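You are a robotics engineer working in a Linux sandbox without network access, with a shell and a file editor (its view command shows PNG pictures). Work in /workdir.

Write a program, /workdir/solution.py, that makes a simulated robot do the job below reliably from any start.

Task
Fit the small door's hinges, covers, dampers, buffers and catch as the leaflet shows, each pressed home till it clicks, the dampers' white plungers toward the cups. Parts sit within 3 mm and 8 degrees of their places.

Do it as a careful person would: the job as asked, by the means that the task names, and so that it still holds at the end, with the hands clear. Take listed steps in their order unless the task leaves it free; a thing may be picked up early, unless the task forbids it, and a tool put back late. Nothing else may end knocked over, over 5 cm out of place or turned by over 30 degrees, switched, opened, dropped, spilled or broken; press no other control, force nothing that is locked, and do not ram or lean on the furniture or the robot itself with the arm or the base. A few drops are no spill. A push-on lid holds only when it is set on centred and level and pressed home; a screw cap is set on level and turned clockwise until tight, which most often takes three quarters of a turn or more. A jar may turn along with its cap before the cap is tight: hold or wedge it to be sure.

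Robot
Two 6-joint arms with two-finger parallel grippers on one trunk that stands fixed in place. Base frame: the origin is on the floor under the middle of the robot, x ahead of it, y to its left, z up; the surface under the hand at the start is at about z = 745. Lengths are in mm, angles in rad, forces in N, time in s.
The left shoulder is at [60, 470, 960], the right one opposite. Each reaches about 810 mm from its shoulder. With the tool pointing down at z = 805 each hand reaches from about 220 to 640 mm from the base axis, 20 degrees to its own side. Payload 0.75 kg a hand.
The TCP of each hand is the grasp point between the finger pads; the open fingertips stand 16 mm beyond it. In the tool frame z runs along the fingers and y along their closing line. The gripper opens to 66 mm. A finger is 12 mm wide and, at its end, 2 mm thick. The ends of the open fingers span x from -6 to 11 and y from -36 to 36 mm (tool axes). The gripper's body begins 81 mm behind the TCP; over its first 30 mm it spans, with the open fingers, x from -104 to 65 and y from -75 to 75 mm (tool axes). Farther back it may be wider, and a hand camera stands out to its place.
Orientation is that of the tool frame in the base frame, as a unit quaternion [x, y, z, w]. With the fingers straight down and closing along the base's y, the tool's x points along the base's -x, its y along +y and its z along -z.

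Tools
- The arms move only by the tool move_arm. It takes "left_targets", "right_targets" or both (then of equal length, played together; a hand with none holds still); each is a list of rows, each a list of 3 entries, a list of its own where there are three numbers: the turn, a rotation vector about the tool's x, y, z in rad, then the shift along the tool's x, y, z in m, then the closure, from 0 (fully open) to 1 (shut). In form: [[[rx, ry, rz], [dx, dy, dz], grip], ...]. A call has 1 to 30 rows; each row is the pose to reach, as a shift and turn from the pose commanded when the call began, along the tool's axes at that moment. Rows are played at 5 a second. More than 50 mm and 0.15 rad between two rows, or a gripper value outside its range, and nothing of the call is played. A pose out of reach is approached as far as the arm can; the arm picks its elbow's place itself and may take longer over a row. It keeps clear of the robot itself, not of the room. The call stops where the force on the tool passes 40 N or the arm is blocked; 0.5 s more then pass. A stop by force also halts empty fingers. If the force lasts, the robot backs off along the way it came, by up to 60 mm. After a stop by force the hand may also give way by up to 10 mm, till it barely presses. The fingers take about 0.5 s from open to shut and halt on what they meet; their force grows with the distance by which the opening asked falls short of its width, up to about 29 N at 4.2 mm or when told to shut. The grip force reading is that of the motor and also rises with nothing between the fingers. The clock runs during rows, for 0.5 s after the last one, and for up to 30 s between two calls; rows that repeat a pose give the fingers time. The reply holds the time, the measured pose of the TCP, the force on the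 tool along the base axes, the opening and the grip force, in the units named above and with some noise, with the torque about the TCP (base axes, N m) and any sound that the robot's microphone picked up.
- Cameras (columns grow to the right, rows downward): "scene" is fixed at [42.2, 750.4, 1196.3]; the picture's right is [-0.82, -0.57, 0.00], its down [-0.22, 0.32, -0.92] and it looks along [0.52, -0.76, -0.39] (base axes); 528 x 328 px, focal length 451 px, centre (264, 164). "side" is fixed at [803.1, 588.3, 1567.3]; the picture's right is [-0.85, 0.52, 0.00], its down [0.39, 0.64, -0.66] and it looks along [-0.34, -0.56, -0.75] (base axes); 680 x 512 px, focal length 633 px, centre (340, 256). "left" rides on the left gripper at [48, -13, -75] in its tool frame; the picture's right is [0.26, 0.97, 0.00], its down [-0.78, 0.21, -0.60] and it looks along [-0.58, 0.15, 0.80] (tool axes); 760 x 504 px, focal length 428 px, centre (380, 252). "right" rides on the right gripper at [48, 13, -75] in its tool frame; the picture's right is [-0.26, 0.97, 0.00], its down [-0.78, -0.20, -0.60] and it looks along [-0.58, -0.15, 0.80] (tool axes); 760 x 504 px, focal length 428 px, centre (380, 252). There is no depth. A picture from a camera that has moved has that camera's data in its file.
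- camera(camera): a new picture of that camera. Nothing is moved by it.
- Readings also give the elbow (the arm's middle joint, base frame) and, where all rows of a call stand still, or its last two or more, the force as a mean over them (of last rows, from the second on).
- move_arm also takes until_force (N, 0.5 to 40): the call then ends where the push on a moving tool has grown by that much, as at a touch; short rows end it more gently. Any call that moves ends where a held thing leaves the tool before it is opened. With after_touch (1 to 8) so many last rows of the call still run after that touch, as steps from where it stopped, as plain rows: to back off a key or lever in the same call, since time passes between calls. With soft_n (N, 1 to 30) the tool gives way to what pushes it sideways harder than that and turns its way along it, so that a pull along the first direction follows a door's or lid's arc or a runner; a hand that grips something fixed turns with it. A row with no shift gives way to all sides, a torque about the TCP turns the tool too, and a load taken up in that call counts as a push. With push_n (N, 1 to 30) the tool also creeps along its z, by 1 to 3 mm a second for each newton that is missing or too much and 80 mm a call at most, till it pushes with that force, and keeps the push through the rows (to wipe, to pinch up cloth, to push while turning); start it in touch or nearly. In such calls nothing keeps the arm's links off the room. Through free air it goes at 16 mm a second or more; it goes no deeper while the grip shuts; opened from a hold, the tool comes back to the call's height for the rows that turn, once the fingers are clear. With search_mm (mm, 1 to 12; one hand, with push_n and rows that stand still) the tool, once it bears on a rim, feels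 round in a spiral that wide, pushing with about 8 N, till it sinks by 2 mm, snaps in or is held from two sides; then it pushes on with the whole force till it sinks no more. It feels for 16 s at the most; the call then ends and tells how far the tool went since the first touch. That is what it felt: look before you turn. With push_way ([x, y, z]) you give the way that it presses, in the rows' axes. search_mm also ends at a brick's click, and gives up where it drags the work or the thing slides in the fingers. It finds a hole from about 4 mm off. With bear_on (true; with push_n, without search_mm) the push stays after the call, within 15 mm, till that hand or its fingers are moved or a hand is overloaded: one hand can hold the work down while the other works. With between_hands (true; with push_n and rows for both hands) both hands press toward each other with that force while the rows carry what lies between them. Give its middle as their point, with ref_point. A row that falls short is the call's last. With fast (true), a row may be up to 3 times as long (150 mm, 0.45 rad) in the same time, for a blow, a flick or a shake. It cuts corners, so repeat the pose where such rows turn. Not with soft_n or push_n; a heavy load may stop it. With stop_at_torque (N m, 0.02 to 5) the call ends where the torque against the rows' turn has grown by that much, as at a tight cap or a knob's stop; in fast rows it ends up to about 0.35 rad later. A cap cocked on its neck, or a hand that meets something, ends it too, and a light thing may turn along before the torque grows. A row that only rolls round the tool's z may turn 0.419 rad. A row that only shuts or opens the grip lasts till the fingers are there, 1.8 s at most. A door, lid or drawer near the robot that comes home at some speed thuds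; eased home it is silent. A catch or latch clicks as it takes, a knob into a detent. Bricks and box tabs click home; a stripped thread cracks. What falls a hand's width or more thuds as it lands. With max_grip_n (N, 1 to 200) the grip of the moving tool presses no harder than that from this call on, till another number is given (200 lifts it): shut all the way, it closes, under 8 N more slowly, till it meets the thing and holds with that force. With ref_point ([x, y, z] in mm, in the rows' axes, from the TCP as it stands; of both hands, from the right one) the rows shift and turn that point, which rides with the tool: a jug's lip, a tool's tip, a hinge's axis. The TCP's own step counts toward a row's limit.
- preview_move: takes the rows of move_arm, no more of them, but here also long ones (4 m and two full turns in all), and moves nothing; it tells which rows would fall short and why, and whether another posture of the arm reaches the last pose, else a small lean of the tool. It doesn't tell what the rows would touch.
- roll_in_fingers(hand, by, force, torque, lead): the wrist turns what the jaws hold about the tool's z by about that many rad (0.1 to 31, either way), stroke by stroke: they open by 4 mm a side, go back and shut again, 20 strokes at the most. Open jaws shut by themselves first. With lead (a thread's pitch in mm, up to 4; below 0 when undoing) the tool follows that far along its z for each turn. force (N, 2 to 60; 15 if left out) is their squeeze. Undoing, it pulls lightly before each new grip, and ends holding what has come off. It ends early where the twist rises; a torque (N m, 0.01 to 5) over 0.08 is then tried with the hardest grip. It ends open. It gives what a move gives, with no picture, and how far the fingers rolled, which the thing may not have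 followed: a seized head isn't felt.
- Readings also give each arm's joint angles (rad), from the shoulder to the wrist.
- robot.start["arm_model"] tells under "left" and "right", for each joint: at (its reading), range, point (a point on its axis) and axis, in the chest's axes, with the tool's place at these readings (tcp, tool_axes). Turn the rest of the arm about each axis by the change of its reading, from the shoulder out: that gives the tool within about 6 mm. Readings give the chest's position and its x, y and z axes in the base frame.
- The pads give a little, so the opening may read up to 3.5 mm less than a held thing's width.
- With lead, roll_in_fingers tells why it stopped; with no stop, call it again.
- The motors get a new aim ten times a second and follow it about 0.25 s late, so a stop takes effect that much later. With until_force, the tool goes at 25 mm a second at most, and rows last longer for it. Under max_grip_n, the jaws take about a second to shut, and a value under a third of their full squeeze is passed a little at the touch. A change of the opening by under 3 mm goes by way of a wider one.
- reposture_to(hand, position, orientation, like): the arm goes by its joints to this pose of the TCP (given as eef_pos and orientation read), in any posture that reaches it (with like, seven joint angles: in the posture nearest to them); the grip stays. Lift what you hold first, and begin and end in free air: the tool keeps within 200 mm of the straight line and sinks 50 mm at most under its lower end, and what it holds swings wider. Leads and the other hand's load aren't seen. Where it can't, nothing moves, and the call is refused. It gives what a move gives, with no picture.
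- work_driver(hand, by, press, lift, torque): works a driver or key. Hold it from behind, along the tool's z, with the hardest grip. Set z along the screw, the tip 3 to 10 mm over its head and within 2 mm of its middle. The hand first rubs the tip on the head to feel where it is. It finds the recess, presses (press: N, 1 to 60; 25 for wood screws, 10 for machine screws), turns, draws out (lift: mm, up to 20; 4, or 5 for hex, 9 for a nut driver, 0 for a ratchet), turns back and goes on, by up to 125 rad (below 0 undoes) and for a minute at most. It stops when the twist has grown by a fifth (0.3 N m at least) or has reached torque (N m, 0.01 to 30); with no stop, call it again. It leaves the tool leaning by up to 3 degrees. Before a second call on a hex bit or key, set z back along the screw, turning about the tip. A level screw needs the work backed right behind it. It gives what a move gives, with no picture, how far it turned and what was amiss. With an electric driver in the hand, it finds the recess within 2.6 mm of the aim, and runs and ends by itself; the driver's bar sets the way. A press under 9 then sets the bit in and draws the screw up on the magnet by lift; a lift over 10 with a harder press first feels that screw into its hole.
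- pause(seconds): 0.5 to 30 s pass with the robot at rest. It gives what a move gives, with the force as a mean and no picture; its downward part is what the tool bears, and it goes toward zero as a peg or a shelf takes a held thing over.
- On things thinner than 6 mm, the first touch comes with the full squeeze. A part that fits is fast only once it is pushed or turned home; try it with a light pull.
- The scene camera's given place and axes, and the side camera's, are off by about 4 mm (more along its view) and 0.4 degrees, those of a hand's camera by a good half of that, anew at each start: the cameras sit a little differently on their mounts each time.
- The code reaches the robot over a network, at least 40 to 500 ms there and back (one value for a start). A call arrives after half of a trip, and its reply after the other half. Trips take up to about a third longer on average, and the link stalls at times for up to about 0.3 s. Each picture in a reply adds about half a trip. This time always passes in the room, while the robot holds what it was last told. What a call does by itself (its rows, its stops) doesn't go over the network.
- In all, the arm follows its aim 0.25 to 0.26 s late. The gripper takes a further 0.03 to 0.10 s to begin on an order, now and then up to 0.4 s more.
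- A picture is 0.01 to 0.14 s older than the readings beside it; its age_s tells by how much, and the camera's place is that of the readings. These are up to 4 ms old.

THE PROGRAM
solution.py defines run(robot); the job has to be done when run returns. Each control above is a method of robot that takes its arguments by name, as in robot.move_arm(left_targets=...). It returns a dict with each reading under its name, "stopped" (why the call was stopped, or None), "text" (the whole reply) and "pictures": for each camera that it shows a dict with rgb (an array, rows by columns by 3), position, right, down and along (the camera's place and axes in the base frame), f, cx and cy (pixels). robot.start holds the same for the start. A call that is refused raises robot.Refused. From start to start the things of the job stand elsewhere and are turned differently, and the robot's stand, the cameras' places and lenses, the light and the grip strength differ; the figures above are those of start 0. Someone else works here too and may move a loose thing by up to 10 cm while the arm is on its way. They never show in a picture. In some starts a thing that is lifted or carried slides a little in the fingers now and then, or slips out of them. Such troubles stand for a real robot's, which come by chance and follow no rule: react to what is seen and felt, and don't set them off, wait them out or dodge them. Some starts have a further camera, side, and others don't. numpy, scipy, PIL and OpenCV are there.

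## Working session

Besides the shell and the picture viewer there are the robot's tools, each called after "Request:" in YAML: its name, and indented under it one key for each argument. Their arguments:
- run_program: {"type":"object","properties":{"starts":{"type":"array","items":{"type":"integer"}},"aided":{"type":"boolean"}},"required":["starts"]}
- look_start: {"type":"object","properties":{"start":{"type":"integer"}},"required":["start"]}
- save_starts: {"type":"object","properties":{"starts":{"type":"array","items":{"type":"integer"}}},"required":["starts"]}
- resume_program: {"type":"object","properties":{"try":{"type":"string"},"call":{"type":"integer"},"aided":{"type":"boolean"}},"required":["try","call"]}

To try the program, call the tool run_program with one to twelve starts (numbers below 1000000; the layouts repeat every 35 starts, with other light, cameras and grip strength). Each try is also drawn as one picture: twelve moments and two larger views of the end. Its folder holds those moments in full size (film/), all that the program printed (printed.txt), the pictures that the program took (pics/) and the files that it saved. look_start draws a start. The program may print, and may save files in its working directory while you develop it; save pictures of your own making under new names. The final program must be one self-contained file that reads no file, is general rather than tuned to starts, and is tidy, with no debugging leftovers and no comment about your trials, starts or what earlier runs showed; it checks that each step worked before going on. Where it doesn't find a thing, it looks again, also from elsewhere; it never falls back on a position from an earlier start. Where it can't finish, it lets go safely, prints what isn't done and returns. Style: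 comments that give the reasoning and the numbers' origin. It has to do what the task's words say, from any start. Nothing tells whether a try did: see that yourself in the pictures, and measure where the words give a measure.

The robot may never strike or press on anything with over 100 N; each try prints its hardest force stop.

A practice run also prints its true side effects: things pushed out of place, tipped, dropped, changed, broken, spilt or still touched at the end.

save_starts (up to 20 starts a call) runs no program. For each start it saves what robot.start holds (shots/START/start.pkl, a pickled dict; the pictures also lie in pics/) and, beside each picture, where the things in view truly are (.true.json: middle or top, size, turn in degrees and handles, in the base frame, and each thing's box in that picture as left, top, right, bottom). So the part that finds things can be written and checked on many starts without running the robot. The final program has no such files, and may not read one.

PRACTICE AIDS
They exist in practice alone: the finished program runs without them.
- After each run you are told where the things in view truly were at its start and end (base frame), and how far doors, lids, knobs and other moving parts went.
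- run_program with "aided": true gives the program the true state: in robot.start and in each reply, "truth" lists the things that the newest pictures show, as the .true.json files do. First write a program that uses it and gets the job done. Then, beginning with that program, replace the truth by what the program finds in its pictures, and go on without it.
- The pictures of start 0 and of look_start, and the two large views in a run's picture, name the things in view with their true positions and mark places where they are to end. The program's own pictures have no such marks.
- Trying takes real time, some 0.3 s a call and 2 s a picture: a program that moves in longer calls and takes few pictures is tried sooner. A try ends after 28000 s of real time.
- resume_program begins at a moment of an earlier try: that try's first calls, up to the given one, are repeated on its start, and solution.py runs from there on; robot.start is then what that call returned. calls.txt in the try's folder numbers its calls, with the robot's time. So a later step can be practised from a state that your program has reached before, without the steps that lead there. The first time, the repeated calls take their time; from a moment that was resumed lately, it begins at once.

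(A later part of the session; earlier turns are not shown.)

```bash
cd /workdir && cat src/c_view.py src/d_arm.py
```

```text
# ---------------------------------------------------------------- pictures

def robust(residual, scale):
    return 1 / (1 + (residual / scale) ** 2) ** 2


class View:
    """One picture, with the camera's pose in the jig's frame and that pose's covariance."""

    SPACING = 4.      # pixels between edge samples that count as independent

    def __init__(self, picture):
        self.rgb, self.focal = picture['rgb'], picture['f']
        self.centre = np.array([picture['cx'], picture['cy']]) - .5
        self.image = cv2.GaussianBlur(self.rgb.astype('f4'), (0, 0), .7)
        self.free = np.zeros(self.rgb.shape[:2], 'u1')      # pixels that may be measured
        self.free[4:-4, 4:-4] = 1
        self.pose = pose(frame(picture['along'], picture['right']), picture['position'])
        self.doubt = spread(.5, 5)
        self.blockers = []       # (shape, pose in the camera's frame) of what may stand in the way
        self.slopes = self.scenery = None

    def pixels(self, points):
        return self.focal * points[..., :2] / np.maximum(points[..., 2:], 1e-3) + self.centre

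    def project(self, points):
        return self.pixels(apply(inv(self.pose), points))

    def ray(self, pixel):
        return self.pose[:3, :3] @ unit(np.r_[pixel - self.centre, self.focal])

    def usable(self, pixels):
        height, width = self.free.shape
        return self.free[np.clip(pixels[..., 1] + .5, 0, height - 1).astype(int),
                         np.clip(pixels[..., 0] + .5, 0, width - 1).astype(int)] > 0

    def paint(self, canvas, shape, T, value=1, margin=0, to_canvas=lambda pixels: pixels):
        """Fills the outline of the shape, which stands at T in the camera's frame."""
        for corners in shape.solids:
            seen = apply(T, corners)
            if seen[:, 2].min() > 1:
                hull = cv2.convexHull((to_canvas(self.pixels(seen)) * 8).astype('i4'))
                cv2.fillConvexPoly(canvas, hull, value, cv2.LINE_8, 3)
                if margin:
                    cv2.polylines(canvas, [hull], True, value, 2 * margin, cv2.LINE_8, 3)

    def samples(self, shape, T, blockers=()):
        """The edge samples in sight: point, pixel, normal, whether that points to the bright side, weight."""
        rows = shape.edges(T, self.focal, self.SPACING)
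        seen = apply(T, rows[:, :3])
        rows = rows[(seen[:, 2] > 10) & self.usable(self.pixels(seen))]
        rows = rows[~shape.hides(rows[:, :3], inv(T)[:3, 3])]
        for other, place in blockers:
            rows = rows[~other.hides(apply(inv(place) @ T, rows[:, :3]), inv(place)[:3, 3], -.4)]
        seen = apply(T, rows[:, :3])
        pixel = self.pixels(seen)
        along = (self.pixels(seen + .01 * rows[:, 3:6] @ T[:3, :3].T) - pixel) * 100
        bright = self.pixels(seen + .01 * rows[:, 6:9] @ T[:3, :3].T) - pixel
        normal = unit(along[:, ::-1] * [1, -1])
        normal[(bright * normal).sum(1) < 0] *= -1
        weight = rows[:, 12] * np.minimum(norm(along) / self.SPACING, 1)
        return seen, pixel, normal, rows[:, 6:9].any(1), weight

    def find_edges(self, pixel, normal, signed, reach):
        """Offset along each normal to the likeliest edge within about reach pixels, and its contrast."""
        per_pixel = 2 if reach < 5 else 1
        steps = np.arange(-int(reach + 2.5) * per_pixel, int(reach + 2.5) * per_pixel + 1) / per_pixel
        spots = (pixel[:, None] + steps[:, None] * normal[:, None]).astype('f4')
        aside = (normal[:, ::-1] * [1, -1]).astype('f4')[:, None]
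        colour = sum(cv2.remap(self.image, spots + d * aside, None, cv2.INTER_LINEAR,
                               borderMode=cv2.BORDER_REPLICATE) for d in (-1.2, 0, 1.2)) / 3
        change = (colour[:, 2 * per_pixel:] - colour[:, :-2 * per_pixel]) / 2
        grey = change.mean(2)
        tint = 1.2 * norm(change - grey[..., None])
        contrast = np.where(signed[:, None] & (grey < 0), tint * (grey > -tint), np.hypot(grey, tint))
        contrast *= self.usable(spots[:, per_pixel:-per_pixel])
        before, here, after = contrast[:, :-2], contrast[:, 1:-1], contrast[:, 2:]
        steps = steps[per_pixel + 1:-per_pixel - 1]
        merit = ((here >= before) & (here > after)) * here / (here + 6) * np.exp(-.5 * (steps / (.8 * reach)) ** 2)
        best = np.arange(len(pixel)), merit.argmax(1)
        a, b, c = before[best], here[best], after[best]
        peak = np.clip(.5 * (a - c) / np.minimum(a - 2 * b + c, -1e-6), -.5, .5)
        return steps[best[1]] + peak / per_pixel, b * (merit[best] > 0)

    def measure(self, shape, T, reach, blockers=()):
        """Linear equations for a twist of the shape in the camera's frame.

        Gives their rows, their right sides (pixels), their weights, and the
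        weight that they would have in all if every edge were found.
        """
        seen, pixel, normal, signed, weight = self.samples(shape, T, blockers)
        if len(seen) == 0:
            return np.zeros((0, 6)), np.zeros(0), np.zeros(0), 0.
        offset, contrast = self.find_edges(pixel, normal, signed, reach)
        rate = np.c_[normal, -(normal * seen[:, :2]).sum(1) / seen[:, 2]] * self.focal / seen[:, 2:]
        return np.c_[np.cross(seen, rate), rate], offset, weight * contrast ** 2 / (contrast ** 2 + 9), weight.sum()

    def glance(self, seen, normal, weight):
        """Rough match of edge samples in many placings at once (placings x samples x 3)."""
        if self.slopes is None:
            grey = cv2.resize(self.image.mean(2), None, fx=.5, fy=.5, interpolation=cv2.INTER_AREA)
            free = cv2.resize(self.free.astype('f4'), grey.shape[::-1]) > .99
            gx, gy = cv2.Scharr(grey, -1, 1, 0) / 32, cv2.Scharr(grey, -1, 0, 1) / 32
            size = np.hypot(gx, gy) + 1e-6
            self.slopes = []
            for way in np.arange(12) * np.pi / 6:
                match = np.maximum((gx * np.cos(way) + gy * np.sin(way)) / size, 0) ** 8 * free / (1 + 36 / size ** 2)
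                match = cv2.GaussianBlur(cv2.dilate(match.astype('f4'), np.ones((3, 3))), (0, 0), 1.5)
                self.slopes.append((match - .7 * cv2.blur(match, (25, 25))) * free)
            self.slopes = np.array(self.slopes)
        pixel = np.clip(self.pixels(seen) / 2 + .25, 0, np.array(self.slopes.shape[:0:-1]) - 1).astype(int)
        way = np.round(np.arctan2(normal[:, 1], normal[:, 0]) * 6 / np.pi).astype(int) % 12
        return self.slopes[way, pixel[..., 1], pixel[..., 0]] @ weight

    def backdrop(self):
        """At half size: the point of the bare jig or table behind each pixel, and where they show edges themselves."""
        if self.scenery is None:
            rows, columns = np.mgrid[.5:self.free.shape[0]:2, .5:self.free.shape[1]:2]
            rays = np.dstack([columns - self.centre[0], rows - self.centre[1], np.full(rows.shape, self.focal)])
            rays, eye = rays @ self.pose[:3, :3].T + 1e-6, self.pose[:3, 3]
            depth = (TABLE - eye[2]) / np.minimum(rays[..., 2], -1)
            rates, face = (1 / rays).astype('f4').transpose(2, 0, 1).copy(), np.zeros(rows.shape, 'u1')
            for i, size in enumerate(JIG_BOXES):
                ends = [[rate * np.float32(end - at) for end in size[2 * k:2 * k + 2]]
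                        for k, (rate, at) in enumerate(zip(rates, eye))]
                entries = np.array([np.minimum(*pair) for pair in ends])
                entry = entries.max(0)
                hit = (entry > 0) & (entry < depth) & (entry < np.min([np.maximum(*pair) for pair in ends], 0))
                depth[hit], face[hit] = entry[hit], 3 * i + 1 + entries[:, hit].argmax(0)
            ground = eye + depth[..., None] * rays
            x, y = ground[..., 0], np.abs(ground[..., 1])
            face[(np.abs(x) < 42.8) & (y < 128) & (ground[..., 2] > -1)] = 255
            lines = cv2.morphologyEx(face, cv2.MORPH_GRADIENT, np.ones((3, 3))) > 0
            for hx, hy, top, r in JIG_HOLES:
                out = np.hypot(x - hx, y - hy) - r
                lines |= (np.abs(ground[..., 2] - top) < .5) & (out < 2 * depth) & (out > -5)
            lines |= (np.abs(x - 70) < 13) & (np.abs(ground[..., 1] - 280) < 72)      # lettering on the board
            self.scenery = ground, lines
        return self.scenery

    def crop(self, image, point, size, mm):
        """A square of a picture-sized (or half-sized) image round a point, at this many mm per pixel."""
        seen = apply(inv(self.pose), point)
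        part = image.shape[1] / self.free.shape[1]
        scale = mm * self.focal / seen[2] * part
        corner = (self.pixels(seen) + .5) * part - .5 - scale * (size - 1) / 2
        if scale > 1.3:
            image = cv2.GaussianBlur(image, (0, 0), .4 * scale)
        return cv2.warpAffine(image, np.c_[np.eye(2) * scale, corner], (size, size),
                              flags=cv2.INTER_LINEAR | cv2.WARP_INVERSE_MAP), scale

    def settle(self, shape, first, expected, doubt, reaches):
        """Fits the camera's pose to a shape, from a first guess and with a prior.

        Gives the weight of the edges that matched, their share of all, the pose,
        and the information that the picture alone holds about it.
        """
        prior, camera = np.linalg.inv(doubt), first
        for reach in reaches:
            rows, offset, weight, total = self.measure(shape, inv(camera), reach)
            error, step = untwist(inv(camera) @ expected), np.zeros(6)
            for scale in (1, .6, .4):
                weighted = rows.T * (.5 * weight * robust(offset - rows @ step, max(scale * reach, .9)))
                step = np.linalg.solve(weighted @ rows + prior, weighted @ offset - prior @ error)
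            camera = camera @ inv(twist(step))
        matched = weight @ np.exp(-.5 * ((offset - rows @ step) / .8) ** 2)
        return matched, matched / max(total, 1), camera, weighted @ rows

    def locate(self):
        """Fits the camera to the jig. While its pose is in much doubt, many turns of it are tried."""
        blur = np.sqrt(self.doubt.diagonal()[:3].max() + self.doubt.diagonal()[3:].max() / 250 ** 2)
        guesses, reaches = [self.pose], (6, 4, 2, 2)
        seen, _, normal, _, weight = self.samples(JIG, inv(self.pose))
        if blur * self.focal > 3 and len(seen) > 20:
            few = slice(None, None, max(1, len(seen) // 250))
            side = np.arange(-10, 11) * min(.012, blur / 3.5)
            turns = np.array(list(itertools.product(side, side, side[1::3])))
            score = self.glance(np.array([seen[few] @ rot(t).T for t in turns]), normal[few], weight[few])
            reaches = (12, 8) + reaches
            for _ in range(6 if blur > .015 else 2):
                best = turns[score.argmax()]
                score[np.abs((turns - best) * [1, 1, .4]).max(1) < .025] = -np.inf
                guesses.append(self.pose @ pose(rot(-best)))
        return max((self.settle(JIG, g, self.pose, self.doubt, reaches) for g in guesses), key=lambda fit: fit[0])


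def find_jig(pictures):
    """The jig's pose in the base frame, from the fixed cameras (to about 10 mm), or None."""
    views = [View(pictures[name]) for name in ('scene', 'side') if name in pictures]
    # Wherever both arms can work on it, on a table at the height that the task gives.
    middle = np.array([570, 0, 745 - TABLE])
    grid = np.array(list(itertools.product(range(-150, 151, 5), range(-220, 221, 5), [0])))
    guesses = []
    for yaw in range(-12, 13, 3):
        score = 0
        for view in views:
            seen, _, normal, _, weight = view.samples(JIG, inv(view.pose) @ pose(turn(Z, yaw), middle))
            few = slice(None, None, max(1, len(seen) // 300))
            if len(seen):
                score = score + view.glance(seen[few] + (grid @ view.pose[:3, :3])[:, None], normal[few], weight[few])
        guesses.append((np.max(score), pose(turn(Z, yaw), middle + grid[np.argmax(score)])))
    best = 0, None
    for _, jig in sorted(guesses, key=lambda guess: -guess[0])[:3]:
        fits = [v.settle(JIG, inv(jig) @ v.pose, inv(jig) @ v.pose, spread(1, 12), (6, 4, 3, 2, 2)) for v in views]
        matched = np.array([fit[0] for fit in fits])
        if matched.sum() > max(best[0], 40):
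            # The jig lies flat, so only its turn about the upright is kept.
            found = [untwist(view.pose @ inv(fit[2])) for view, fit in zip(views, fits)]
            best = matched.sum(), twist(matched @ found / matched.sum() * [0, 0, 1, 1, 1, 1])
    return best[1]


def find_leaflet(pictures, jig):
    """The pose of the leaflet's face in the jig's frame, or None. It leans back by 30 degrees behind the board."""
    card, best = leaflet_shape(), (0, None)
    views = [View(pictures[name]) for name in ('scene', 'side') if name in pictures]
    for view in views:
        view.pose = view.settle(JIG, inv(jig) @ view.pose, inv(jig) @ view.pose, spread(1, 12), (6, 4, 3, 2, 2))[2]
    grid = np.array(list(itertools.product(range(-40, 61, 3), range(-150, 151, 3), [0])))
    for yaw in range(-10, 11, 2):
        face, score = pose(turn(Z, yaw) @ turn(Y, 30), [145, 0, TABLE]), np.zeros(len(grid))
        for view in views:
            seen, _, normal, _, weight = view.samples(card, inv(view.pose) @ face)
            if (inv(face) @ view.pose)[0, 3] < -300:
                score += view.glance(seen[::3] + (grid @ view.pose[:3, :3])[:, None], normal[::3], weight[::3])
        if score.max() > max(best[0], 2):
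            best = score.max(), shift(grid[score.argmax()]) @ face
    return best[1]


# -------------------------------------------------------------------- arms

def upright(lean=0., toward=0., roll=0.):
    """Tool pointing down, its tip leant toward this bearing, then rolled about itself (degrees)."""
    return turn(Z, toward) @ turn(Y, 180 - lean) @ turn(Z, roll)


class Arm:
    """One arm: its kinematics, what its camera has taught about them, and its moves.

    Joint angles here are geometric ones, reckoned from the tool's reading:
    bearing, upper arm from the upright, elbow bend, forearm roll, wrist bend, tool roll.
    """

    AXES = (2, 1, 1, 2, 1, 2)
    # Friction leaves each joint this far (rad) behind its command, whichever way it moves.
    DRAG = np.array([2.3, 18.7, 9., 1.8, 2.6, 1.5]) / 1000
    # N mm per rad, from pressing on the board: the shoulder gives most.
    STIFFNESS = np.array([300, 170, 400, 130, 130, 60]) * 1000.
    # The unknowns: six joint offsets, the camera's twist on its mount, the arm's twist on its stand.
    DOUBT = np.r_[np.radians([2] * 6), np.radians([.3] * 3), [2.5] * 3, np.radians([.1, .1, .6]), [9] * 3]
    SCATTER = spread(.06, .25)       # what those unknowns leave unexplained in the camera's pose

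    def __init__(self, cell, name, jig):
        self.cell, self.name, self.to_jig = cell, name, inv(jig)
        start = cell.robot.start
        model = start['arm_model'][name]
        points = np.array([model['point'][i] for i in (1, 3, 5)] + [model['tcp']])
        self.shoulder = start['chest position'] + points[0] @ np.array(start['chest axes'])
        self.links = norm(np.diff(points, axis=0))
        crank = np.radians(angle(points[1] - points[0], Z)) - model['at'][1]
        self.stops = np.delete(model['range'], 2, 0) + np.array([0, crank, -crank, 0, 0, 0])[:, None] + [.002, -.002]
        self.limits = self.stops + [.06, -.06]
        self.limits[1, 1] += .06     # the far holes need all that the shoulder has
        self.limits[2, 0] = .33      # nearer to stretched, the arm falls short
        self.limits[4, 0] = .22      # the wrist stays clear of its singular, straight posture
        self.side = 1 if self.shoulder[1] > 0 else -1
        self.mount = inv(self.reading()) @ View(start['pictures'][name]).pose
        self.lens = self.mount       # the camera as the fingers see it; mount is how the joints see it
        self.sightings, self.errors, self.doubt = [], np.zeros(18), np.diag(self.DOUBT ** 2)
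        self.drag, self.grip, self.command = self.DRAG.copy(), 0., self.reading()
        self.local = np.eye(4)       # what the last picture added to the unknowns' prediction
        self.load = self.hold = None      # the part in the fingers, and its pose in the tool's frame

    def reading(self):
        x, y, z, w = unit(np.array(self.cell.reply[self.name + '_orientation'], float))
        half = np.arctan2(norm(np.array([x, y, z])), w)
        return pose(rot(2 * half * unit(np.array([x, y, z]))), self.cell.reply[self.name + '_eef_pos'])

    @property
    def joints(self):
        return self.inverse(self.reading())

    @property
    def opening(self):
        return self.cell.reply[self.name + '_opening']

    def chain(self, joints):
        """The tool's pose in the base frame, and each joint's twist there."""
        R, p, twists = np.eye(3), self.shoulder, []
        for value, axis, link in zip(joints, self.AXES, (0, *self.links[:2], 0, 0, self.links[2])):
            a = R[:, axis]
            twists.append([*a, p[1] * a[2] - p[2] * a[1], p[2] * a[0] - p[0] * a[2], p[0] * a[1] - p[1] * a[0]])
            R = R @ rot(value * (Y if axis == 1 else Z))
            p = p + link * R[:, 2]
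        return pose(R, p), np.array(twists).T

    def inverse(self, T):
        """The joint angles for a pose of the tool in the base frame, or for a stack of poses."""
        upper, fore, hand = self.links
        wrist = T[..., :3, 3] - hand * T[..., :3, 2] - self.shoulder
        elbow = np.arccos(np.clip((norm(wrist) ** 2 - upper ** 2 - fore ** 2) / (2 * upper * fore), -1, 1))
        bearing = np.arctan2(wrist[..., 1], wrist[..., 0])
        rise = np.arctan2(norm(wrist[..., :2]), wrist[..., 2]) - np.arctan2(
            fore * np.sin(elbow), upper + fore * np.cos(elbow))
        across = np.stack([-np.sin(bearing), np.cos(bearing), 0 * bearing], -1)
        along = np.sin(rise + elbow)[..., None] * np.cross(across, Z) + np.cos(rise + elbow)[..., None] * Z
        M = np.stack([np.cross(across, along), across, along], -2) @ T[..., :3, :3]
        return np.stack([bearing, rise, elbow, np.arctan2(M[..., 1, 2], M[..., 0, 2]),
                         np.arccos(np.clip(M[..., 2, 2], -1, 1)), np.arctan2(M[..., 2, 1], -M[..., 2, 0])], -1)

    def camera(self, joints):
        """Where the camera truly is, in the jig's frame, and how that changes with the unknowns."""
        stand = twist(self.errors[12:])
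        T, twists = self.chain(joints + self.errors[:6])
        T = T @ self.mount @ twist(self.errors[6:12])
        camera = stand @ self.to_jig @ T
        return camera, np.c_[adjoint(inv(T)) @ twists, np.eye(6), adjoint(inv(camera))]

    def learn(self, joints, camera, doubt):
        """Refits the unknowns to all camera poses that pictures of the jig have given."""
        self.sightings.append((joints, camera, np.linalg.inv(doubt + self.SCATTER)))
        for _ in range(3 if len(self.sightings) < 12 else 1):
            normal, side = np.diag(self.DOUBT ** -2), -self.errors / self.DOUBT ** 2
            for joints, camera, information in self.sightings:
                expected, rates = self.camera(joints)
                error = untwist(inv(expected) @ camera)
                trust = 1 if len(self.sightings) < 6 else 1 / (1 + error @ information @ error / 30)
                normal = normal + trust * rates.T @ information @ rates
                side = side + trust * rates.T @ information @ error
            self.doubt = np.linalg.inv(normal)
            self.errors = self.errors + self.doubt @ side

    def tool(self, joints=None):
        """Where the fingers truly are, in the jig's frame."""
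        return self.local @ self.camera(self.joints if joints is None else joints)[0] @ inv(self.lens)

    def solve(self, tool):
        """The joint readings that put the fingers there (one pose or a stack), in reach or not."""
        before = inv(self.local @ twist(self.errors[12:]) @ self.to_jig)
        after = self.lens @ inv(self.mount @ twist(self.errors[6:12]))
        return self.inverse(before @ tool @ after) - self.errors[:6]

    def room(self, joints):
        """How far (rad) the joints are from their nearest limit; below 0 is out of reach."""
        return np.minimum(joints - self.limits[:, 0], self.limits[:, 1] - joints).min(-1)

    def bearing(self, point):
        """Degrees from the shoulder to a point of the jig's frame."""
        way = point - apply(self.to_jig, self.shoulder)
        return np.degrees(np.arctan2(way[1], way[0]))

    def play(self, commands, grips=None, **options):
        """Sends joint commands as rows. False if the robot ended the call early."""
        poses = [self.chain(joints)[0] for joints in commands]
        grips = grips or [self.grip] * len(poses)
        for first in range(0, len(poses), 20):      # 20 rows turn by less than half a turn
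            steps = [untwist(inv(self.command) @ T) for T in poses[first:first + 20]]
            rows = [[s[:3].tolist(), (s[3:] / 1000).tolist(), float(g)] for s, g in zip(steps, grips[first:])]
            reply = self.cell.call('move_arm', **{self.name + '_targets': rows}, **options)
            self.command, self.grip = poses[first + len(rows) - 1], rows[-1][2]
            if reply['stopped']:
                self.command = self.reading()
                return False
        return True

    def between(self, first, last, stride):
        """Joint commands after first up to last, no more than stride mm and 0.14 rad apart."""
        for n in itertools.count(1):
            commands = np.linspace(first, last, n + 1)
            poses = [self.chain(joints)[0] for joints in commands]
            steps = np.array([untwist(inv(a) @ b) for a, b in zip(poses, poses[1:])])
            if norm(steps[:, 3:]).max() < stride and norm(steps[:, :3]).max() < .14:
                return list(commands[1:])

    def follow(self, path, stride=45., free=True):
        """Moves along joint waypoints, leading each joint by its friction.

        At the end the lead is taken back, which stops the joints from creeping on.
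        In free air the command is then taken to be where the arm came to rest,
        so the next move makes up for any sag.
        """
        joints, commands = self.joints, [self.inverse(self.command)]
        for waypoint in np.clip(path, *self.limits.T):
            lead = self.drag * np.clip((waypoint - joints) / .0006, -1, 1)
            if norm((inv(self.chain(joints)[0]) @ self.chain(waypoint)[0])[:3, 3]) > 20:
                commands += self.between(commands[-1], self.bounded(joints + lead + (waypoint - joints) * .08), 45.)
            commands += self.between(commands[-1], self.bounded(waypoint + lead), max(stride, 25.))
            joints = waypoint
        done = self.play(commands[1:] + [commands[-1]] * 2 + [joints])
        if free:
            self.command = self.reading()
        return done

    def bounded(self, joints):
        """The nearest command that the robot follows to the end."""
        return np.clip(joints, *self.stops.T)

    def line(self, tool, step=8., free=True):
        """Moves the fingers straight to this pose, step mm a row."""
        first = self.tool()
        way = untwist(inv(first) @ tool)
        n = int(max(norm(way[3:]) / step, norm(way[:3]) / .08)) + 1
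        return self.follow([self.solve(first @ twist(way * k / n)) for k in range(1, n + 1)], free=free)

    def miss(self, tool):
        """How far the fingertips are from this pose, in mm; a degree counts as 0.4 mm."""
        error = inv(tool) @ self.tool()
        return np.hypot(norm(apply(error, NIP) - NIP), 23 * norm(rotvec(error[:3, :3])))

    def reach(self, tool, within=.35, tries=6):
        """Goes there through free air, and corrects until the readings agree."""
        for _ in range(tries):
            if self.miss(tool) < within or not self.line(tool):
                break
        return self.miss(tool) < 3 * within

    def set_grip(self, opening, rows=1, **options):
        """Sets the fingers to this opening (0: squeeze), with the arm's command as it is."""
        self.grip = float(np.clip(1 - opening / 66, 0, 1))
        return self.play([self.inverse(self.command)] * rows, **options)

    def look(self, picture=None, hiding=()):
        """A picture from this hand, located on the jig. Take it right after a move."""
        view = View(picture or self.cell.robot.camera(camera=self.name)['pictures'][self.name])
        view.pose, rates = self.camera(self.joints)
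        view.doubt = rates @ self.doubt @ rates.T + self.SCATTER
        view.paint(view.free, finger_shape(self.opening), inv(self.lens), 0, 7)
        outside = view.free.copy()
        for shape, T in hiding:
            view.paint(view.free, shape, inv(view.pose) @ T, 0, 4)
        matched, share, camera, information = view.locate()
        view.free, view.located = outside, matched > 25 and share > .5
        if view.located:
            # The fit leant on the prior: what the picture says by itself is worked back out of it.
            prior = np.linalg.inv(view.doubt)
            doubt = np.linalg.inv(information + prior / 100)
            alone = view.pose @ twist(doubt @ (information + prior) @ untwist(inv(view.pose) @ camera))
            if matched > 60:
                self.learn(self.joints, alone, doubt)
            view.pose, view.doubt = camera, np.linalg.inv(information + prior)
        self.local = view.pose @ inv(self.camera(self.joints)[0])
        self.cell.note('look', self, view, matched, share)
        return view

    def find_fingers(self, picture):
        """Fits the camera's place on the hand to the open fingers in a picture."""
        view, shape = View(picture), finger_shape(self.opening)
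        fits = [view.settle(shape, shift(offset) @ self.lens, self.mount, spread(.25, 2.5), (15, 15, 10, 6, 4, 2, 2))
                for offset in np.r_[box(-2, 2, -2, 2, -2, 2), np.zeros((1, 3))]]
        self.lens = max(fits, key=lambda fit: fit[0])[2]

    def sighting(self, R, target, distance, row):
        """The tool's pose, turned as R, whose camera has the target this far off, in that row of its picture."""
        line = self.lens[:3, :3] @ unit(np.array([0, row - 252, 428.]))
        return pose(R, target - R @ (self.lens[:3, 3] + distance * line))
```

```bash
cd /workdir && cat src/e_parts.py src/f_plan.py src/g_cell.py
```

```text
# ----------------------------------------------------------- finding parts

class Fit:
    """A part's pose fitted to the edges in several views at once."""

    def __init__(self, kind, first, views, reaches, prior=None):
        """reaches are in mm; prior is a pose and the covariance of a twist in that pose's frame."""
        expected, doubt = prior or (first, None)
        about = adjoint(shift(-kind.middle))
        if doubt is None:
            information = about.T @ np.linalg.inv(spread([20, 20, 1 if kind.axial else 20], kind.radius / 2)) @ about
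        else:
            information = np.linalg.inv(doubt)
        self.kind, self.pose = kind, first
        slack = [np.zeros(6) for _ in views]      # each camera may give a little, as far as it is in doubt
        for reach in reaches:
            normal = information.copy()
            side = information @ untwist(inv(self.pose) @ expected) * (doubt is not None)
            self.matched, self.total, kept = np.zeros(len(views)), np.zeros(len(views)), []
            for i, view in enumerate(views):
                T = twist(slack[i]) @ inv(view.pose) @ self.pose
                pixels = np.clip(reach * view.focal / max(apply(T, kind.middle)[2], 50), 2, 16)
                rows, offset, weight, self.total[i] = view.measure(
                    kind.shape, T, pixels, view.blockers if reach < 1.5 else ())
                self.matched[i] = weight @ np.exp(-.5 * offset ** 2)
                weighted = rows.T * (.7 * weight * robust(offset, max(.6 * pixels, 1.2)))
                stiff, A = np.linalg.inv(view.doubt), adjoint(T)
                own = weighted @ rows
                give = np.linalg.inv(own + stiff)
                pull = weighted @ offset - stiff @ slack[i]
                normal += A.T @ (own - own @ give @ own) @ A
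                side = side + A.T @ (weighted @ offset - own @ give @ pull)
                kept.append((give, pull, own @ A))
            step = np.linalg.solve(normal, side)
            slack = [s + give @ (pull - coupling @ step) for s, (give, pull, coupling) in zip(slack, kept)]
            self.pose = self.pose @ twist(step)
        self.doubt = np.linalg.inv(normal)
        self.share = self.matched.sum() / max(self.total.sum(), 1)
        self.merit = self.matched.sum() - .3 * self.total.sum()

    @property
    def middle(self):
        return apply(self.pose, self.kind.middle)


def edge_channels(view, point, cells, mm):
    """Eight maps round a point, one per direction of edge, in cells of mm; the jig's own edges count little."""
    image, scale = view.crop(view.image, point, 4 * cells, mm / 4)
    gx, gy = (cv2.Scharr(image, -1, *d) / 32 / min(scale, 1) for d in ((1, 0), (0, 1)))
    gx, gy = (2 * g - g.mean(2, keepdims=True) for g in (gx, gy))      # a change of hue counts double
    xx, yy, xy = (gx * gx).mean(2), (gy * gy).mean(2), (gx * gy).mean(2)
    strength, way = np.hypot(xx - yy, 2 * xy), np.arctan2(2 * xy, xx - yy) / 2
    free = view.crop(cv2.erode(view.free, np.ones((5, 5))), point, 4 * cells, mm / 4)[0]
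    lines = view.crop(view.backdrop()[1].astype('f4'), point, 4 * cells, mm / 4)[0]
    strength = strength / (strength + 12) * free * (1 - .75 * lines)
    maps = [(strength * np.cos(way - k * np.pi / 8) ** 12).reshape(cells, 4, cells, 4).max((1, 3)) for k in range(8)]
    maps = np.array([cv2.GaussianBlur(m.astype('f4'), (0, 0), .7) for m in maps])
    return maps - .6 * maps.mean(0)


def search(kind, views, point, span, tries=10):
    """The best pose of a part of this kind whose middle is within span mm of the point, or None.

    Outlines of the part in every attitude are slid over each view; the places
    on which the views agree are fitted properly and compared.
    """
    views = [v for v in views if v.usable(v.project(point))]
    if len(views) < 2:
        return None
    mm = kind.radius / 14
    reach = int(span / mm) + 2
    cells, wide = 2 * (reach + 19) + 1, 2 * reach + 1
    steps = np.arange(2 - reach, reach - 1) * mm
    offsets = np.array(list(itertools.product(steps, steps, steps)))
    offsets = offsets[(norm(offsets) <= span + mm) & (np.abs(point[2] + offsets[:, 2] - 2) < 32)]
    scores, places = [], []
    for view in views:
        seen, R = apply(inv(view.pose), point), view.pose[:3, :3].T

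        def cell(offset):
            return (view.pixels(seen + offset) - view.pixels(seen)) * seen[2] / view.focal / mm

        points, tangents = kind.outlines(unit(view.pose[:3, 3] - point) @ kind.turns)
        turned = (R @ kind.turns).transpose(0, 2, 1)
        at = cell(points @ turned)
        along = cell((points + .1 * tangents) @ turned) - at
        way = np.round(np.arctan2(along[..., 0], -along[..., 1]) * 8 / np.pi).astype(int) % 8
        at = np.clip(np.round(at), -19, 19).astype(int) + 19
        windows = np.lib.stride_tricks.sliding_window_view(edge_channels(view, point, cells, mm), (wide, wide), (1, 2))
        windows = np.ascontiguousarray(windows * 400).astype('i2')
        scores.append(sum(windows[way[:, k], at[:, k, 1], at[:, k, 0]] for k in range(64)).reshape(len(at), -1))
        place = np.clip(np.round(cell(offsets @ R.T)), -reach, reach).astype(int) + reach
        places.append(place[:, 1] * wide + place[:, 0])
    likely = np.argsort(-sum(s.max(1).astype(int) for s in scores))[:500]
    joint = sum(s[likely][:, place].astype('f4') for s, place in zip(scores, places))
    guesses = []
    for i in np.argsort(-joint.max(1)):
        R, middle = kind.turns[likely[i]], point + offsets[joint[i].argmax()]
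        guess = pose(R, middle - R @ kind.middle)
        if -3 * mm < jig_distance(apply(guess, kind.corners)).min() < 3 * mm + 6 and \
                not any(alike(kind, guess, other, 2.5 * mm, 22) for other in guesses):
            guesses.append(guess)
        if len(guesses) == tries:
            break
    fits = sorted((Fit(kind, g, views, mm * np.array([2, 2, 1.3, .8, .5, .3])) for g in guesses), key=lambda f: -f.merit)
    fits = [Fit(kind, f.pose, views, (1.4, 1.4, 1, .8, .5)) for f in fits[:3]]
    return max(fits, key=lambda f: f.merit, default=None)


def apart(kind, a, b):
    """How far apart two poses of a part are, in mm and degrees, its symmetry allowed for."""
    if kind.axial:
        degrees = angle(a[:3, 2], b[:3, 2])
    else:
        degrees = min(np.degrees(norm(rotvec(a[:3, :3].T @ b[:3, :3] @ turn(Z, yaw))))
                      for yaw in ((0, 180) if kind is COVER else (0,)))
    return norm(apply(a, kind.middle) - apply(b, kind.middle)), degrees


def alike(kind, a, b, mm, degrees):
    return all(np.less(apart(kind, a, b), (mm, degrees)))


# ---------------------------------------------------------------- planning

def finger_points(opening):
    points = []
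    for back in np.r_[0:12:2, 12:30:3, 30:78:8]:
        x0, x1, inner, outer = finger_section(FINGER_TIP - back)
        points += [(x, opening / 2 + y, FINGER_TIP - back) for x in np.linspace(x0, x1, 5) for y in (inner, outer)]
    points = np.r_[points, [(x, opening / 2 + y, z) for x, z in ((28.5, -52), (20, -41)) for y in (5, 18, 30)]]
    return np.r_[points, points * [1, -1, 1]]


# The gripper's body as the task gives it, the camera in front of it and the wrist behind it.
BODY = Shape()
for size in ((-104, 65, -75, 75, -111, -81), (40, 62, -25, 25, -81, -70), (-50, 45, -45, 45, -230, -111)):
    BODY.solid(box(*size))
BODY_POINTS = np.array([(x, y, -81) for x in np.linspace(-104, 65, 13) for y in np.linspace(-75, 75, 11)
                        if x in (-104, 65) or abs(y) == 75 or abs(y) < 1] +
                       list(np.vstack(BODY.solids)) + list(box(-104, 45, -45, 45, -150, -150)))


class Part:
    def __init__(self, kind, T):
        self.kind, self.pose, self.seat = kind, T, None

    @property
    def middle(self):
        return apply(self.pose, self.kind.middle)


class Relief:
    """Height map (1 mm cells) of the jig, the leaflet and these parts."""

    CORNER, SIZE = np.array([-450, -650]), np.array([900, 1300])

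    def __init__(self, leaflet, parts):
        heights = np.full(self.SIZE, TABLE, 'f4')
        for x0, x1, y0, y1, _, top in JIG_BOXES:
            (i, j), (k, l) = np.round([[x0, y0], [x1, y1]] - self.CORNER).astype(int)
            heights[i:k + 1, j:l + 1] = np.maximum(heights[i:k + 1, j:l + 1], top)
        # The card, 8 mm larger all round for the doubt in its place, and its stand behind it.
        x, y = np.ogrid[:self.SIZE[0], :self.SIZE[1]]
        x, y = x + (self.CORNER[0] - leaflet[0, 3]), y + (self.CORNER[1] - leaflet[1, 3])
        c, s = leaflet[1, 1], -leaflet[0, 1]
        behind, aside = c * x + s * y + 8, np.abs(c * y - s * x)
        heights = np.maximum(heights, TABLE + np.minimum(behind * 1.73, 275) * (aside < 218) * (behind < 225))
        for part in parts:
            points = apply(part.pose, part.kind.skin)
            np.maximum.at(heights, self.cells(points), points[:, 2])
        self.widened = {0: heights.astype('f4')}

    def cells(self, points):
        cell = np.clip((points[..., :2] - self.CORNER + .5).astype(int), 0, self.SIZE - 1)
        return cell[..., 0], cell[..., 1]

    def gap(self, points, margin):
        """The least height of each set of points over all that lies within margin mm sideways."""
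        if margin not in self.widened:
            form = cv2.MORPH_RECT if margin > 6 else cv2.MORPH_ELLIPSE
            self.widened[margin] = cv2.dilate(self.widened[0], cv2.getStructuringElement(form, (2 * margin + 1,) * 2))
        return (points[..., 2] - self.widened[margin][self.cells(points)]).min(-1)


class Grasps:
    """The ways to hold a kind of part: tool poses in its frame, with their widths and costs.

    A family gives the closing line, the width there, the point to pinch, how far
    the tips may reach past it, its cost, and the most that the tool may lean from
    the part's upright when seating it (None: only good for turning it over).
    """

    def __init__(self, *families):
        tools, rows = [], []
        for across, width, point, depths, cost, most in families:
            for pitch, flip, depth in itertools.product(np.arange(-180, 180, 5), (1, -1), depths):
                way = turn(across, pitch) @ (X if across[2] else -Z)
                R = frame(way, np.cross(flip * across, way))
                tools.append(pose(R, point + depth * way - R @ NIP))
                rows.append((width, cost + .3 * (max(depths) - depth), most is not None and abs(pitch) <= most))
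        self.tools = np.array(tools)
        self.widths, self.costs, self.seating = np.array(rows).T


GRASPS = {
    HINGE: Grasps((Y, 17.7, (-20, 0, 18), (4,), 0, 45), (Y, 17.7, (-34, 0, 18), (4,), 1, 45),
                  (Y, 17.7, (-55, 0, 18), (4,), 3, None), (Z, 13.8, (-38, 0, 19), (3,), 3, None)),
    COVER: Grasps(*[(X, 18.2, (0, y, 1.9), (-.7, 0, .8, 1.6, 2.4), 0, 35) for y in (-22, 22)]),
    DAMPER: Grasps((Y, 24.4, (0, 0, 6), (1, 4), 0, 55), (X, 52, (6, 0, 7.2), (1, 3), 2, None)),
    BUFFER: Grasps((Y, 13.5, (0, 0, 4.4), (1, 2, 3), 0, 55)),
    CATCH: Grasps((Y, 20.8, (0, 0, 4.1), (.5, 1.5, 2.5), 0, 55))}


def likenesses(kind, T):
    """The poses that look the same as T."""
    yaws = range(0, 360, 10) if kind.axial else (0, 180) if kind is COVER else (0,)
    if kind.axial and abs(T[2, 2]) < .99:      # begin with the y axis level
        T = pose(frame(T[:3, 2], Z), T[:3, 3])
    return np.array([T @ pose(turn(Z, yaw)) for yaw in yaws])


def posture_cost(arm, tools):
    """What it costs the arm to hold the tool so (a stack of poses); infinite out of reach."""
    room = arm.room(arm.solve(tools))
    lean = np.degrees(np.arccos(np.clip(-tools[..., 2, 2], -1, 1)))
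    return np.where((room > .02) & (lean < 58), (lean / 40) ** 2 + 1.5 * np.exp(-np.abs(room) / .12), np.inf)


def crowding_cost(relief, tools, widths):
    """What it costs to have the hand there, shut and opened a little; infinite where it would touch."""
    cost = np.where(relief.gap(apply(tools, BODY_POINTS), 8) > 5, 0, np.inf)
    for width in np.unique(widths):
        i = np.nonzero((widths == width) & np.isfinite(cost))[0]
        points = apply(tools[i], finger_points(width + 4))
        for margin, gap, price in ((1, .7, np.inf), (1, 1.3, .7), (3, .7, 2.5), (5, .7, 1)):
            cost[i] += np.where(relief.gap(points, margin) < gap, price, 0)
    return cost


def grasp_costs(arm, kind, T, relief, wanted, level=25):
    """For each wanted grasp of a part at T: its least cost, and the tool's pose for that."""
    grasps = GRASPS[kind]
    tools = likenesses(kind, T)[:, None] @ grasps.tools
    costs = np.full(tools.shape[:2], np.inf)
    i = np.nonzero((tools[..., 2, 2] < -.5) & (np.abs(tools[..., 2, 1]) < np.sin(np.radians(level))) & wanted)
    costs[i] = posture_cost(arm, tools[i]) + 4 * tools[i][:, 2, 1] ** 2
    i = np.nonzero(np.isfinite(costs))
    costs[i] += np.where(arm.room(arm.solve(shift(0, 0, 25) @ tools[i])) > 0, 0, np.inf)
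    costs[i] += crowding_cost(relief, tools[i], grasps.widths[i[1]])
    return costs.min(0), tools[costs.argmin(0), np.arange(len(grasps.tools))]


def arm_balls(arm, joints):
    """Balls (middles in the jig's frame, radii) that contain the forearm and the hand."""
    tool = arm.tool(joints)
    hand = apply(tool, np.array([(0, 0, -5), (0, 0, -45), (0, 0, -105), (-70, 0, -105), (0, 0, -190)]))
    slope = np.sin(joints[1])
    elbow = apply(arm.to_jig, arm.shoulder + arm.links[0] * np.array(
        [slope * np.cos(joints[0]), slope * np.sin(joints[0]), np.cos(joints[1])]))
    return np.r_[hand, np.linspace(hand[-1], elbow, 5)[1:]], np.array([40, 60, 85, 50, 55, 50, 50, 50, 55])


def balls_gap(first, second):
    return (norm(first[0][:, None] - second[0]) - first[1][:, None] - second[1]).min()


# ---------------------------------------------------------------- the cell

class Setback(Exception):
    """A step did not go as planned; the part is looked for anew."""


class Cell:
    """The robot and what it knows of its table."""

    def __init__(self, robot, jig):
        self.robot, self.reply, self.parts, self.clicks = robot, robot.start, [], 0
        pictures = robot.start['pictures']
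        self.leaflet = find_leaflet(pictures, jig)
        self.arms = [Arm(self, name, jig) for name in HANDS]
        self.mapped = None, None
        for arm in self.arms:
            arm.find_fingers(pictures[arm.name])
            arm.look(pictures[arm.name])

    def call(self, name, **arguments):
        self.reply = getattr(self.robot, name)(**arguments)
        self.clicks += 'click' in self.reply['text']
        return self.reply

    def other(self, arm):
        return self.arms[arm is self.arms[0]]

    def relief(self, without=None):
        parts = [p for p in self.parts if p is not without and all(p is not arm.load for arm in self.arms)]
        key = [p.pose.tolist() for p in parts]
        if key != self.mapped[0]:
            self.mapped = key, Relief(self.leaflet, parts)
        return self.mapped[1]

    def headroom(self, arm, tools):
        """How high the hand and its load are over everything within 12 mm sideways."""
        points = np.r_[finger_points(arm.opening)[::3], BODY_POINTS]
        if arm.load:
            points = np.r_[points, apply(arm.hold, arm.load.kind.skin[::25])]
        return self.relief().gap(apply(tools, points), 12)

    def above(self, arm, tool):
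        """The pose straight over this one from which the hand may travel: lagging joints cut corners by 20 mm."""
        return shift(0, 0, max(0, 22 - self.headroom(arm, tool))) @ tool

    def home(self, arm):
        return pose(upright(), [-230, arm.side * 330, 230])

    def travel(self, arm, tool, exact=False):
        """Takes the hand to a pose: straight up, across by a way that is clear, and straight down."""
        if self.headroom(arm, arm.tool()) < 19:
            arm.line(self.above(arm, arm.tool()), 12)
        other, entry = self.other(arm), self.above(arm, tool)
        start, goal = arm.joints, np.clip(arm.solve(entry), *arm.limits.T)
        raised = np.array([0, -.1, 0, 0, 0, 0])
        ways = [[goal]] + [[start + k * raised, goal + k * raised, goal] for k in (.6, 1.5, 3)] + [
            [start + k * raised, arm.solve(self.home(arm)), goal + k * raised, goal] for k in (0, 1.5, 3)]
        for way in ways:
            steps = [q for a, b in zip([start] + way, way) for q in arm.between(a, b, 30)]
            if self.headroom(arm, np.array([arm.tool(q) for q in steps])).min() > 14:
                break
        else:
            raise Setback('no clear way')
        balls = arm_balls(other, other.joints)
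        if min(balls_gap(arm_balls(arm, q), balls) for q in steps) < min(15, balls_gap(arm_balls(arm, start), balls)):
            if other.miss(self.home(other)) > 60 and not other.load:
                self.park(other)
        if not arm.follow(way):
            raise Setback('stopped on the way')
        if entry[2, 3] > tool[2, 3] + 1:
            arm.reach(entry, 2)
            arm.line(tool)
        if exact:
            arm.reach(tool)

    def park(self, arm):
        self.travel(arm, self.home(arm))

    def hand_shapes(self, arm):
        tool = arm.tool()
        return [(finger_shape(arm.opening), tool), (BODY, tool)]

    def look(self, arm, without=None):
        """A picture from this hand, with all that may stand in front of a part noted in it."""
        hands = self.hand_shapes(self.other(arm))
        view = arm.look(hiding=hands + [(p.kind.shape, p.pose) for p in self.parts])
        view.blockers = [(shape, inv(view.pose) @ T) for shape, T in hands + [(JIG, np.eye(4))] + [
            (p.kind.shape, p.pose) for p in self.parts if p is not without and without and
            norm(p.middle - without.middle) < 90]]
        return view

    def outlooks(self, arm, target, distances, rolls=(0,), swings=(0,)):
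        """Poses in reach and in free air from which this hand's camera sees the target, and their costs."""
        tools = np.array([arm.sighting(upright(lean, arm.bearing(target) + swing, roll), target, distance, 170)
                          for lean in (-15, 0, 10, 20, 30, 40, 50) for swing in swings for roll in rolls
                          for distance in distances])
        costs = posture_cost(arm, tools)
        good = np.isfinite(costs)
        good[good] = self.headroom(arm, tools[good]) > 22
        return tools[good], costs[good]

    def watch(self, arm, part, tool):
        """Sets the other hand's camera where it best sees the part that this arm will hold at that pose."""
        eye, T = self.other(arm), tool @ arm.hold
        points = apply(T, part.kind.skin[::len(part.kind.skin) // 120])
        points = points[points[:, 2] < T[2, 3] + 14]
        target, balls = points.mean(0), arm_balls(arm, arm.solve(tool))
        shapes = [(finger_shape(arm.opening), tool), (BODY, tool)] + [
            (p.kind.shape, p.pose) for p in self.parts if p is not part and norm(p.middle - target) < 90]
        own = (tool @ arm.lens)[:3, 3] - target
        tools, costs = self.outlooks(eye, target, (170, 200, 235, 275, 320, 370, 430), (-40, 0, 40), range(-60, 61, 20))
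        lines = (tools @ eye.lens)[:, :3, 3] - target
        merits = 200 / norm(lines) * norm(np.cross(unit(lines), unit(own))) / (1 + .1 * costs)
        merits *= np.minimum(unit(lines)[:, 2] / .45, 1)
        best = 0, None
        for i in np.argsort(-merits):
            if merits[i] > best[0] and balls_gap(arm_balls(eye, eye.solve(tools[i])), balls) > 25:
                hidden = np.any([shape.hides(apply(inv(S), points), apply(inv(S), target + lines[i]), 0)
                                 for shape, S in shapes], 0)
                best = max(best, (merits[i] * (1.05 - hidden.mean()), i))
        if best[1] is None:
            raise Setback('no place to watch from')
        self.travel(eye, tools[best[1]])

    def inspect(self, arm, part):
        """Three close pictures of a loose part from different sides; they give its pose."""
        tools, costs = self.outlooks(arm, part.middle, (180, 220, 270, 340), range(-90, 91, 30), (-40, 0, 40))
        lines = (tools @ arm.lens)[:, :3, 3] - part.middle
        costs = .3 * costs + norm(lines) / 100 + 6 * np.maximum(.6 - unit(lines)[:, 2], 0)
        chosen = []
        for _ in range(3):
            chosen.append(costs.argmin())
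            costs = costs + 3 * np.exp(-(norm(unit(lines) - unit(lines[chosen[-1]])) / .6) ** 2)
        chosen.sort(key=lambda i: arm.solve(tools[i])[5] * (1 if arm.joints[5] < 0 else -1))
        views = []
        for i in chosen:
            self.travel(arm, tools[i])
            views.append(self.look(arm, part))
        return views
```

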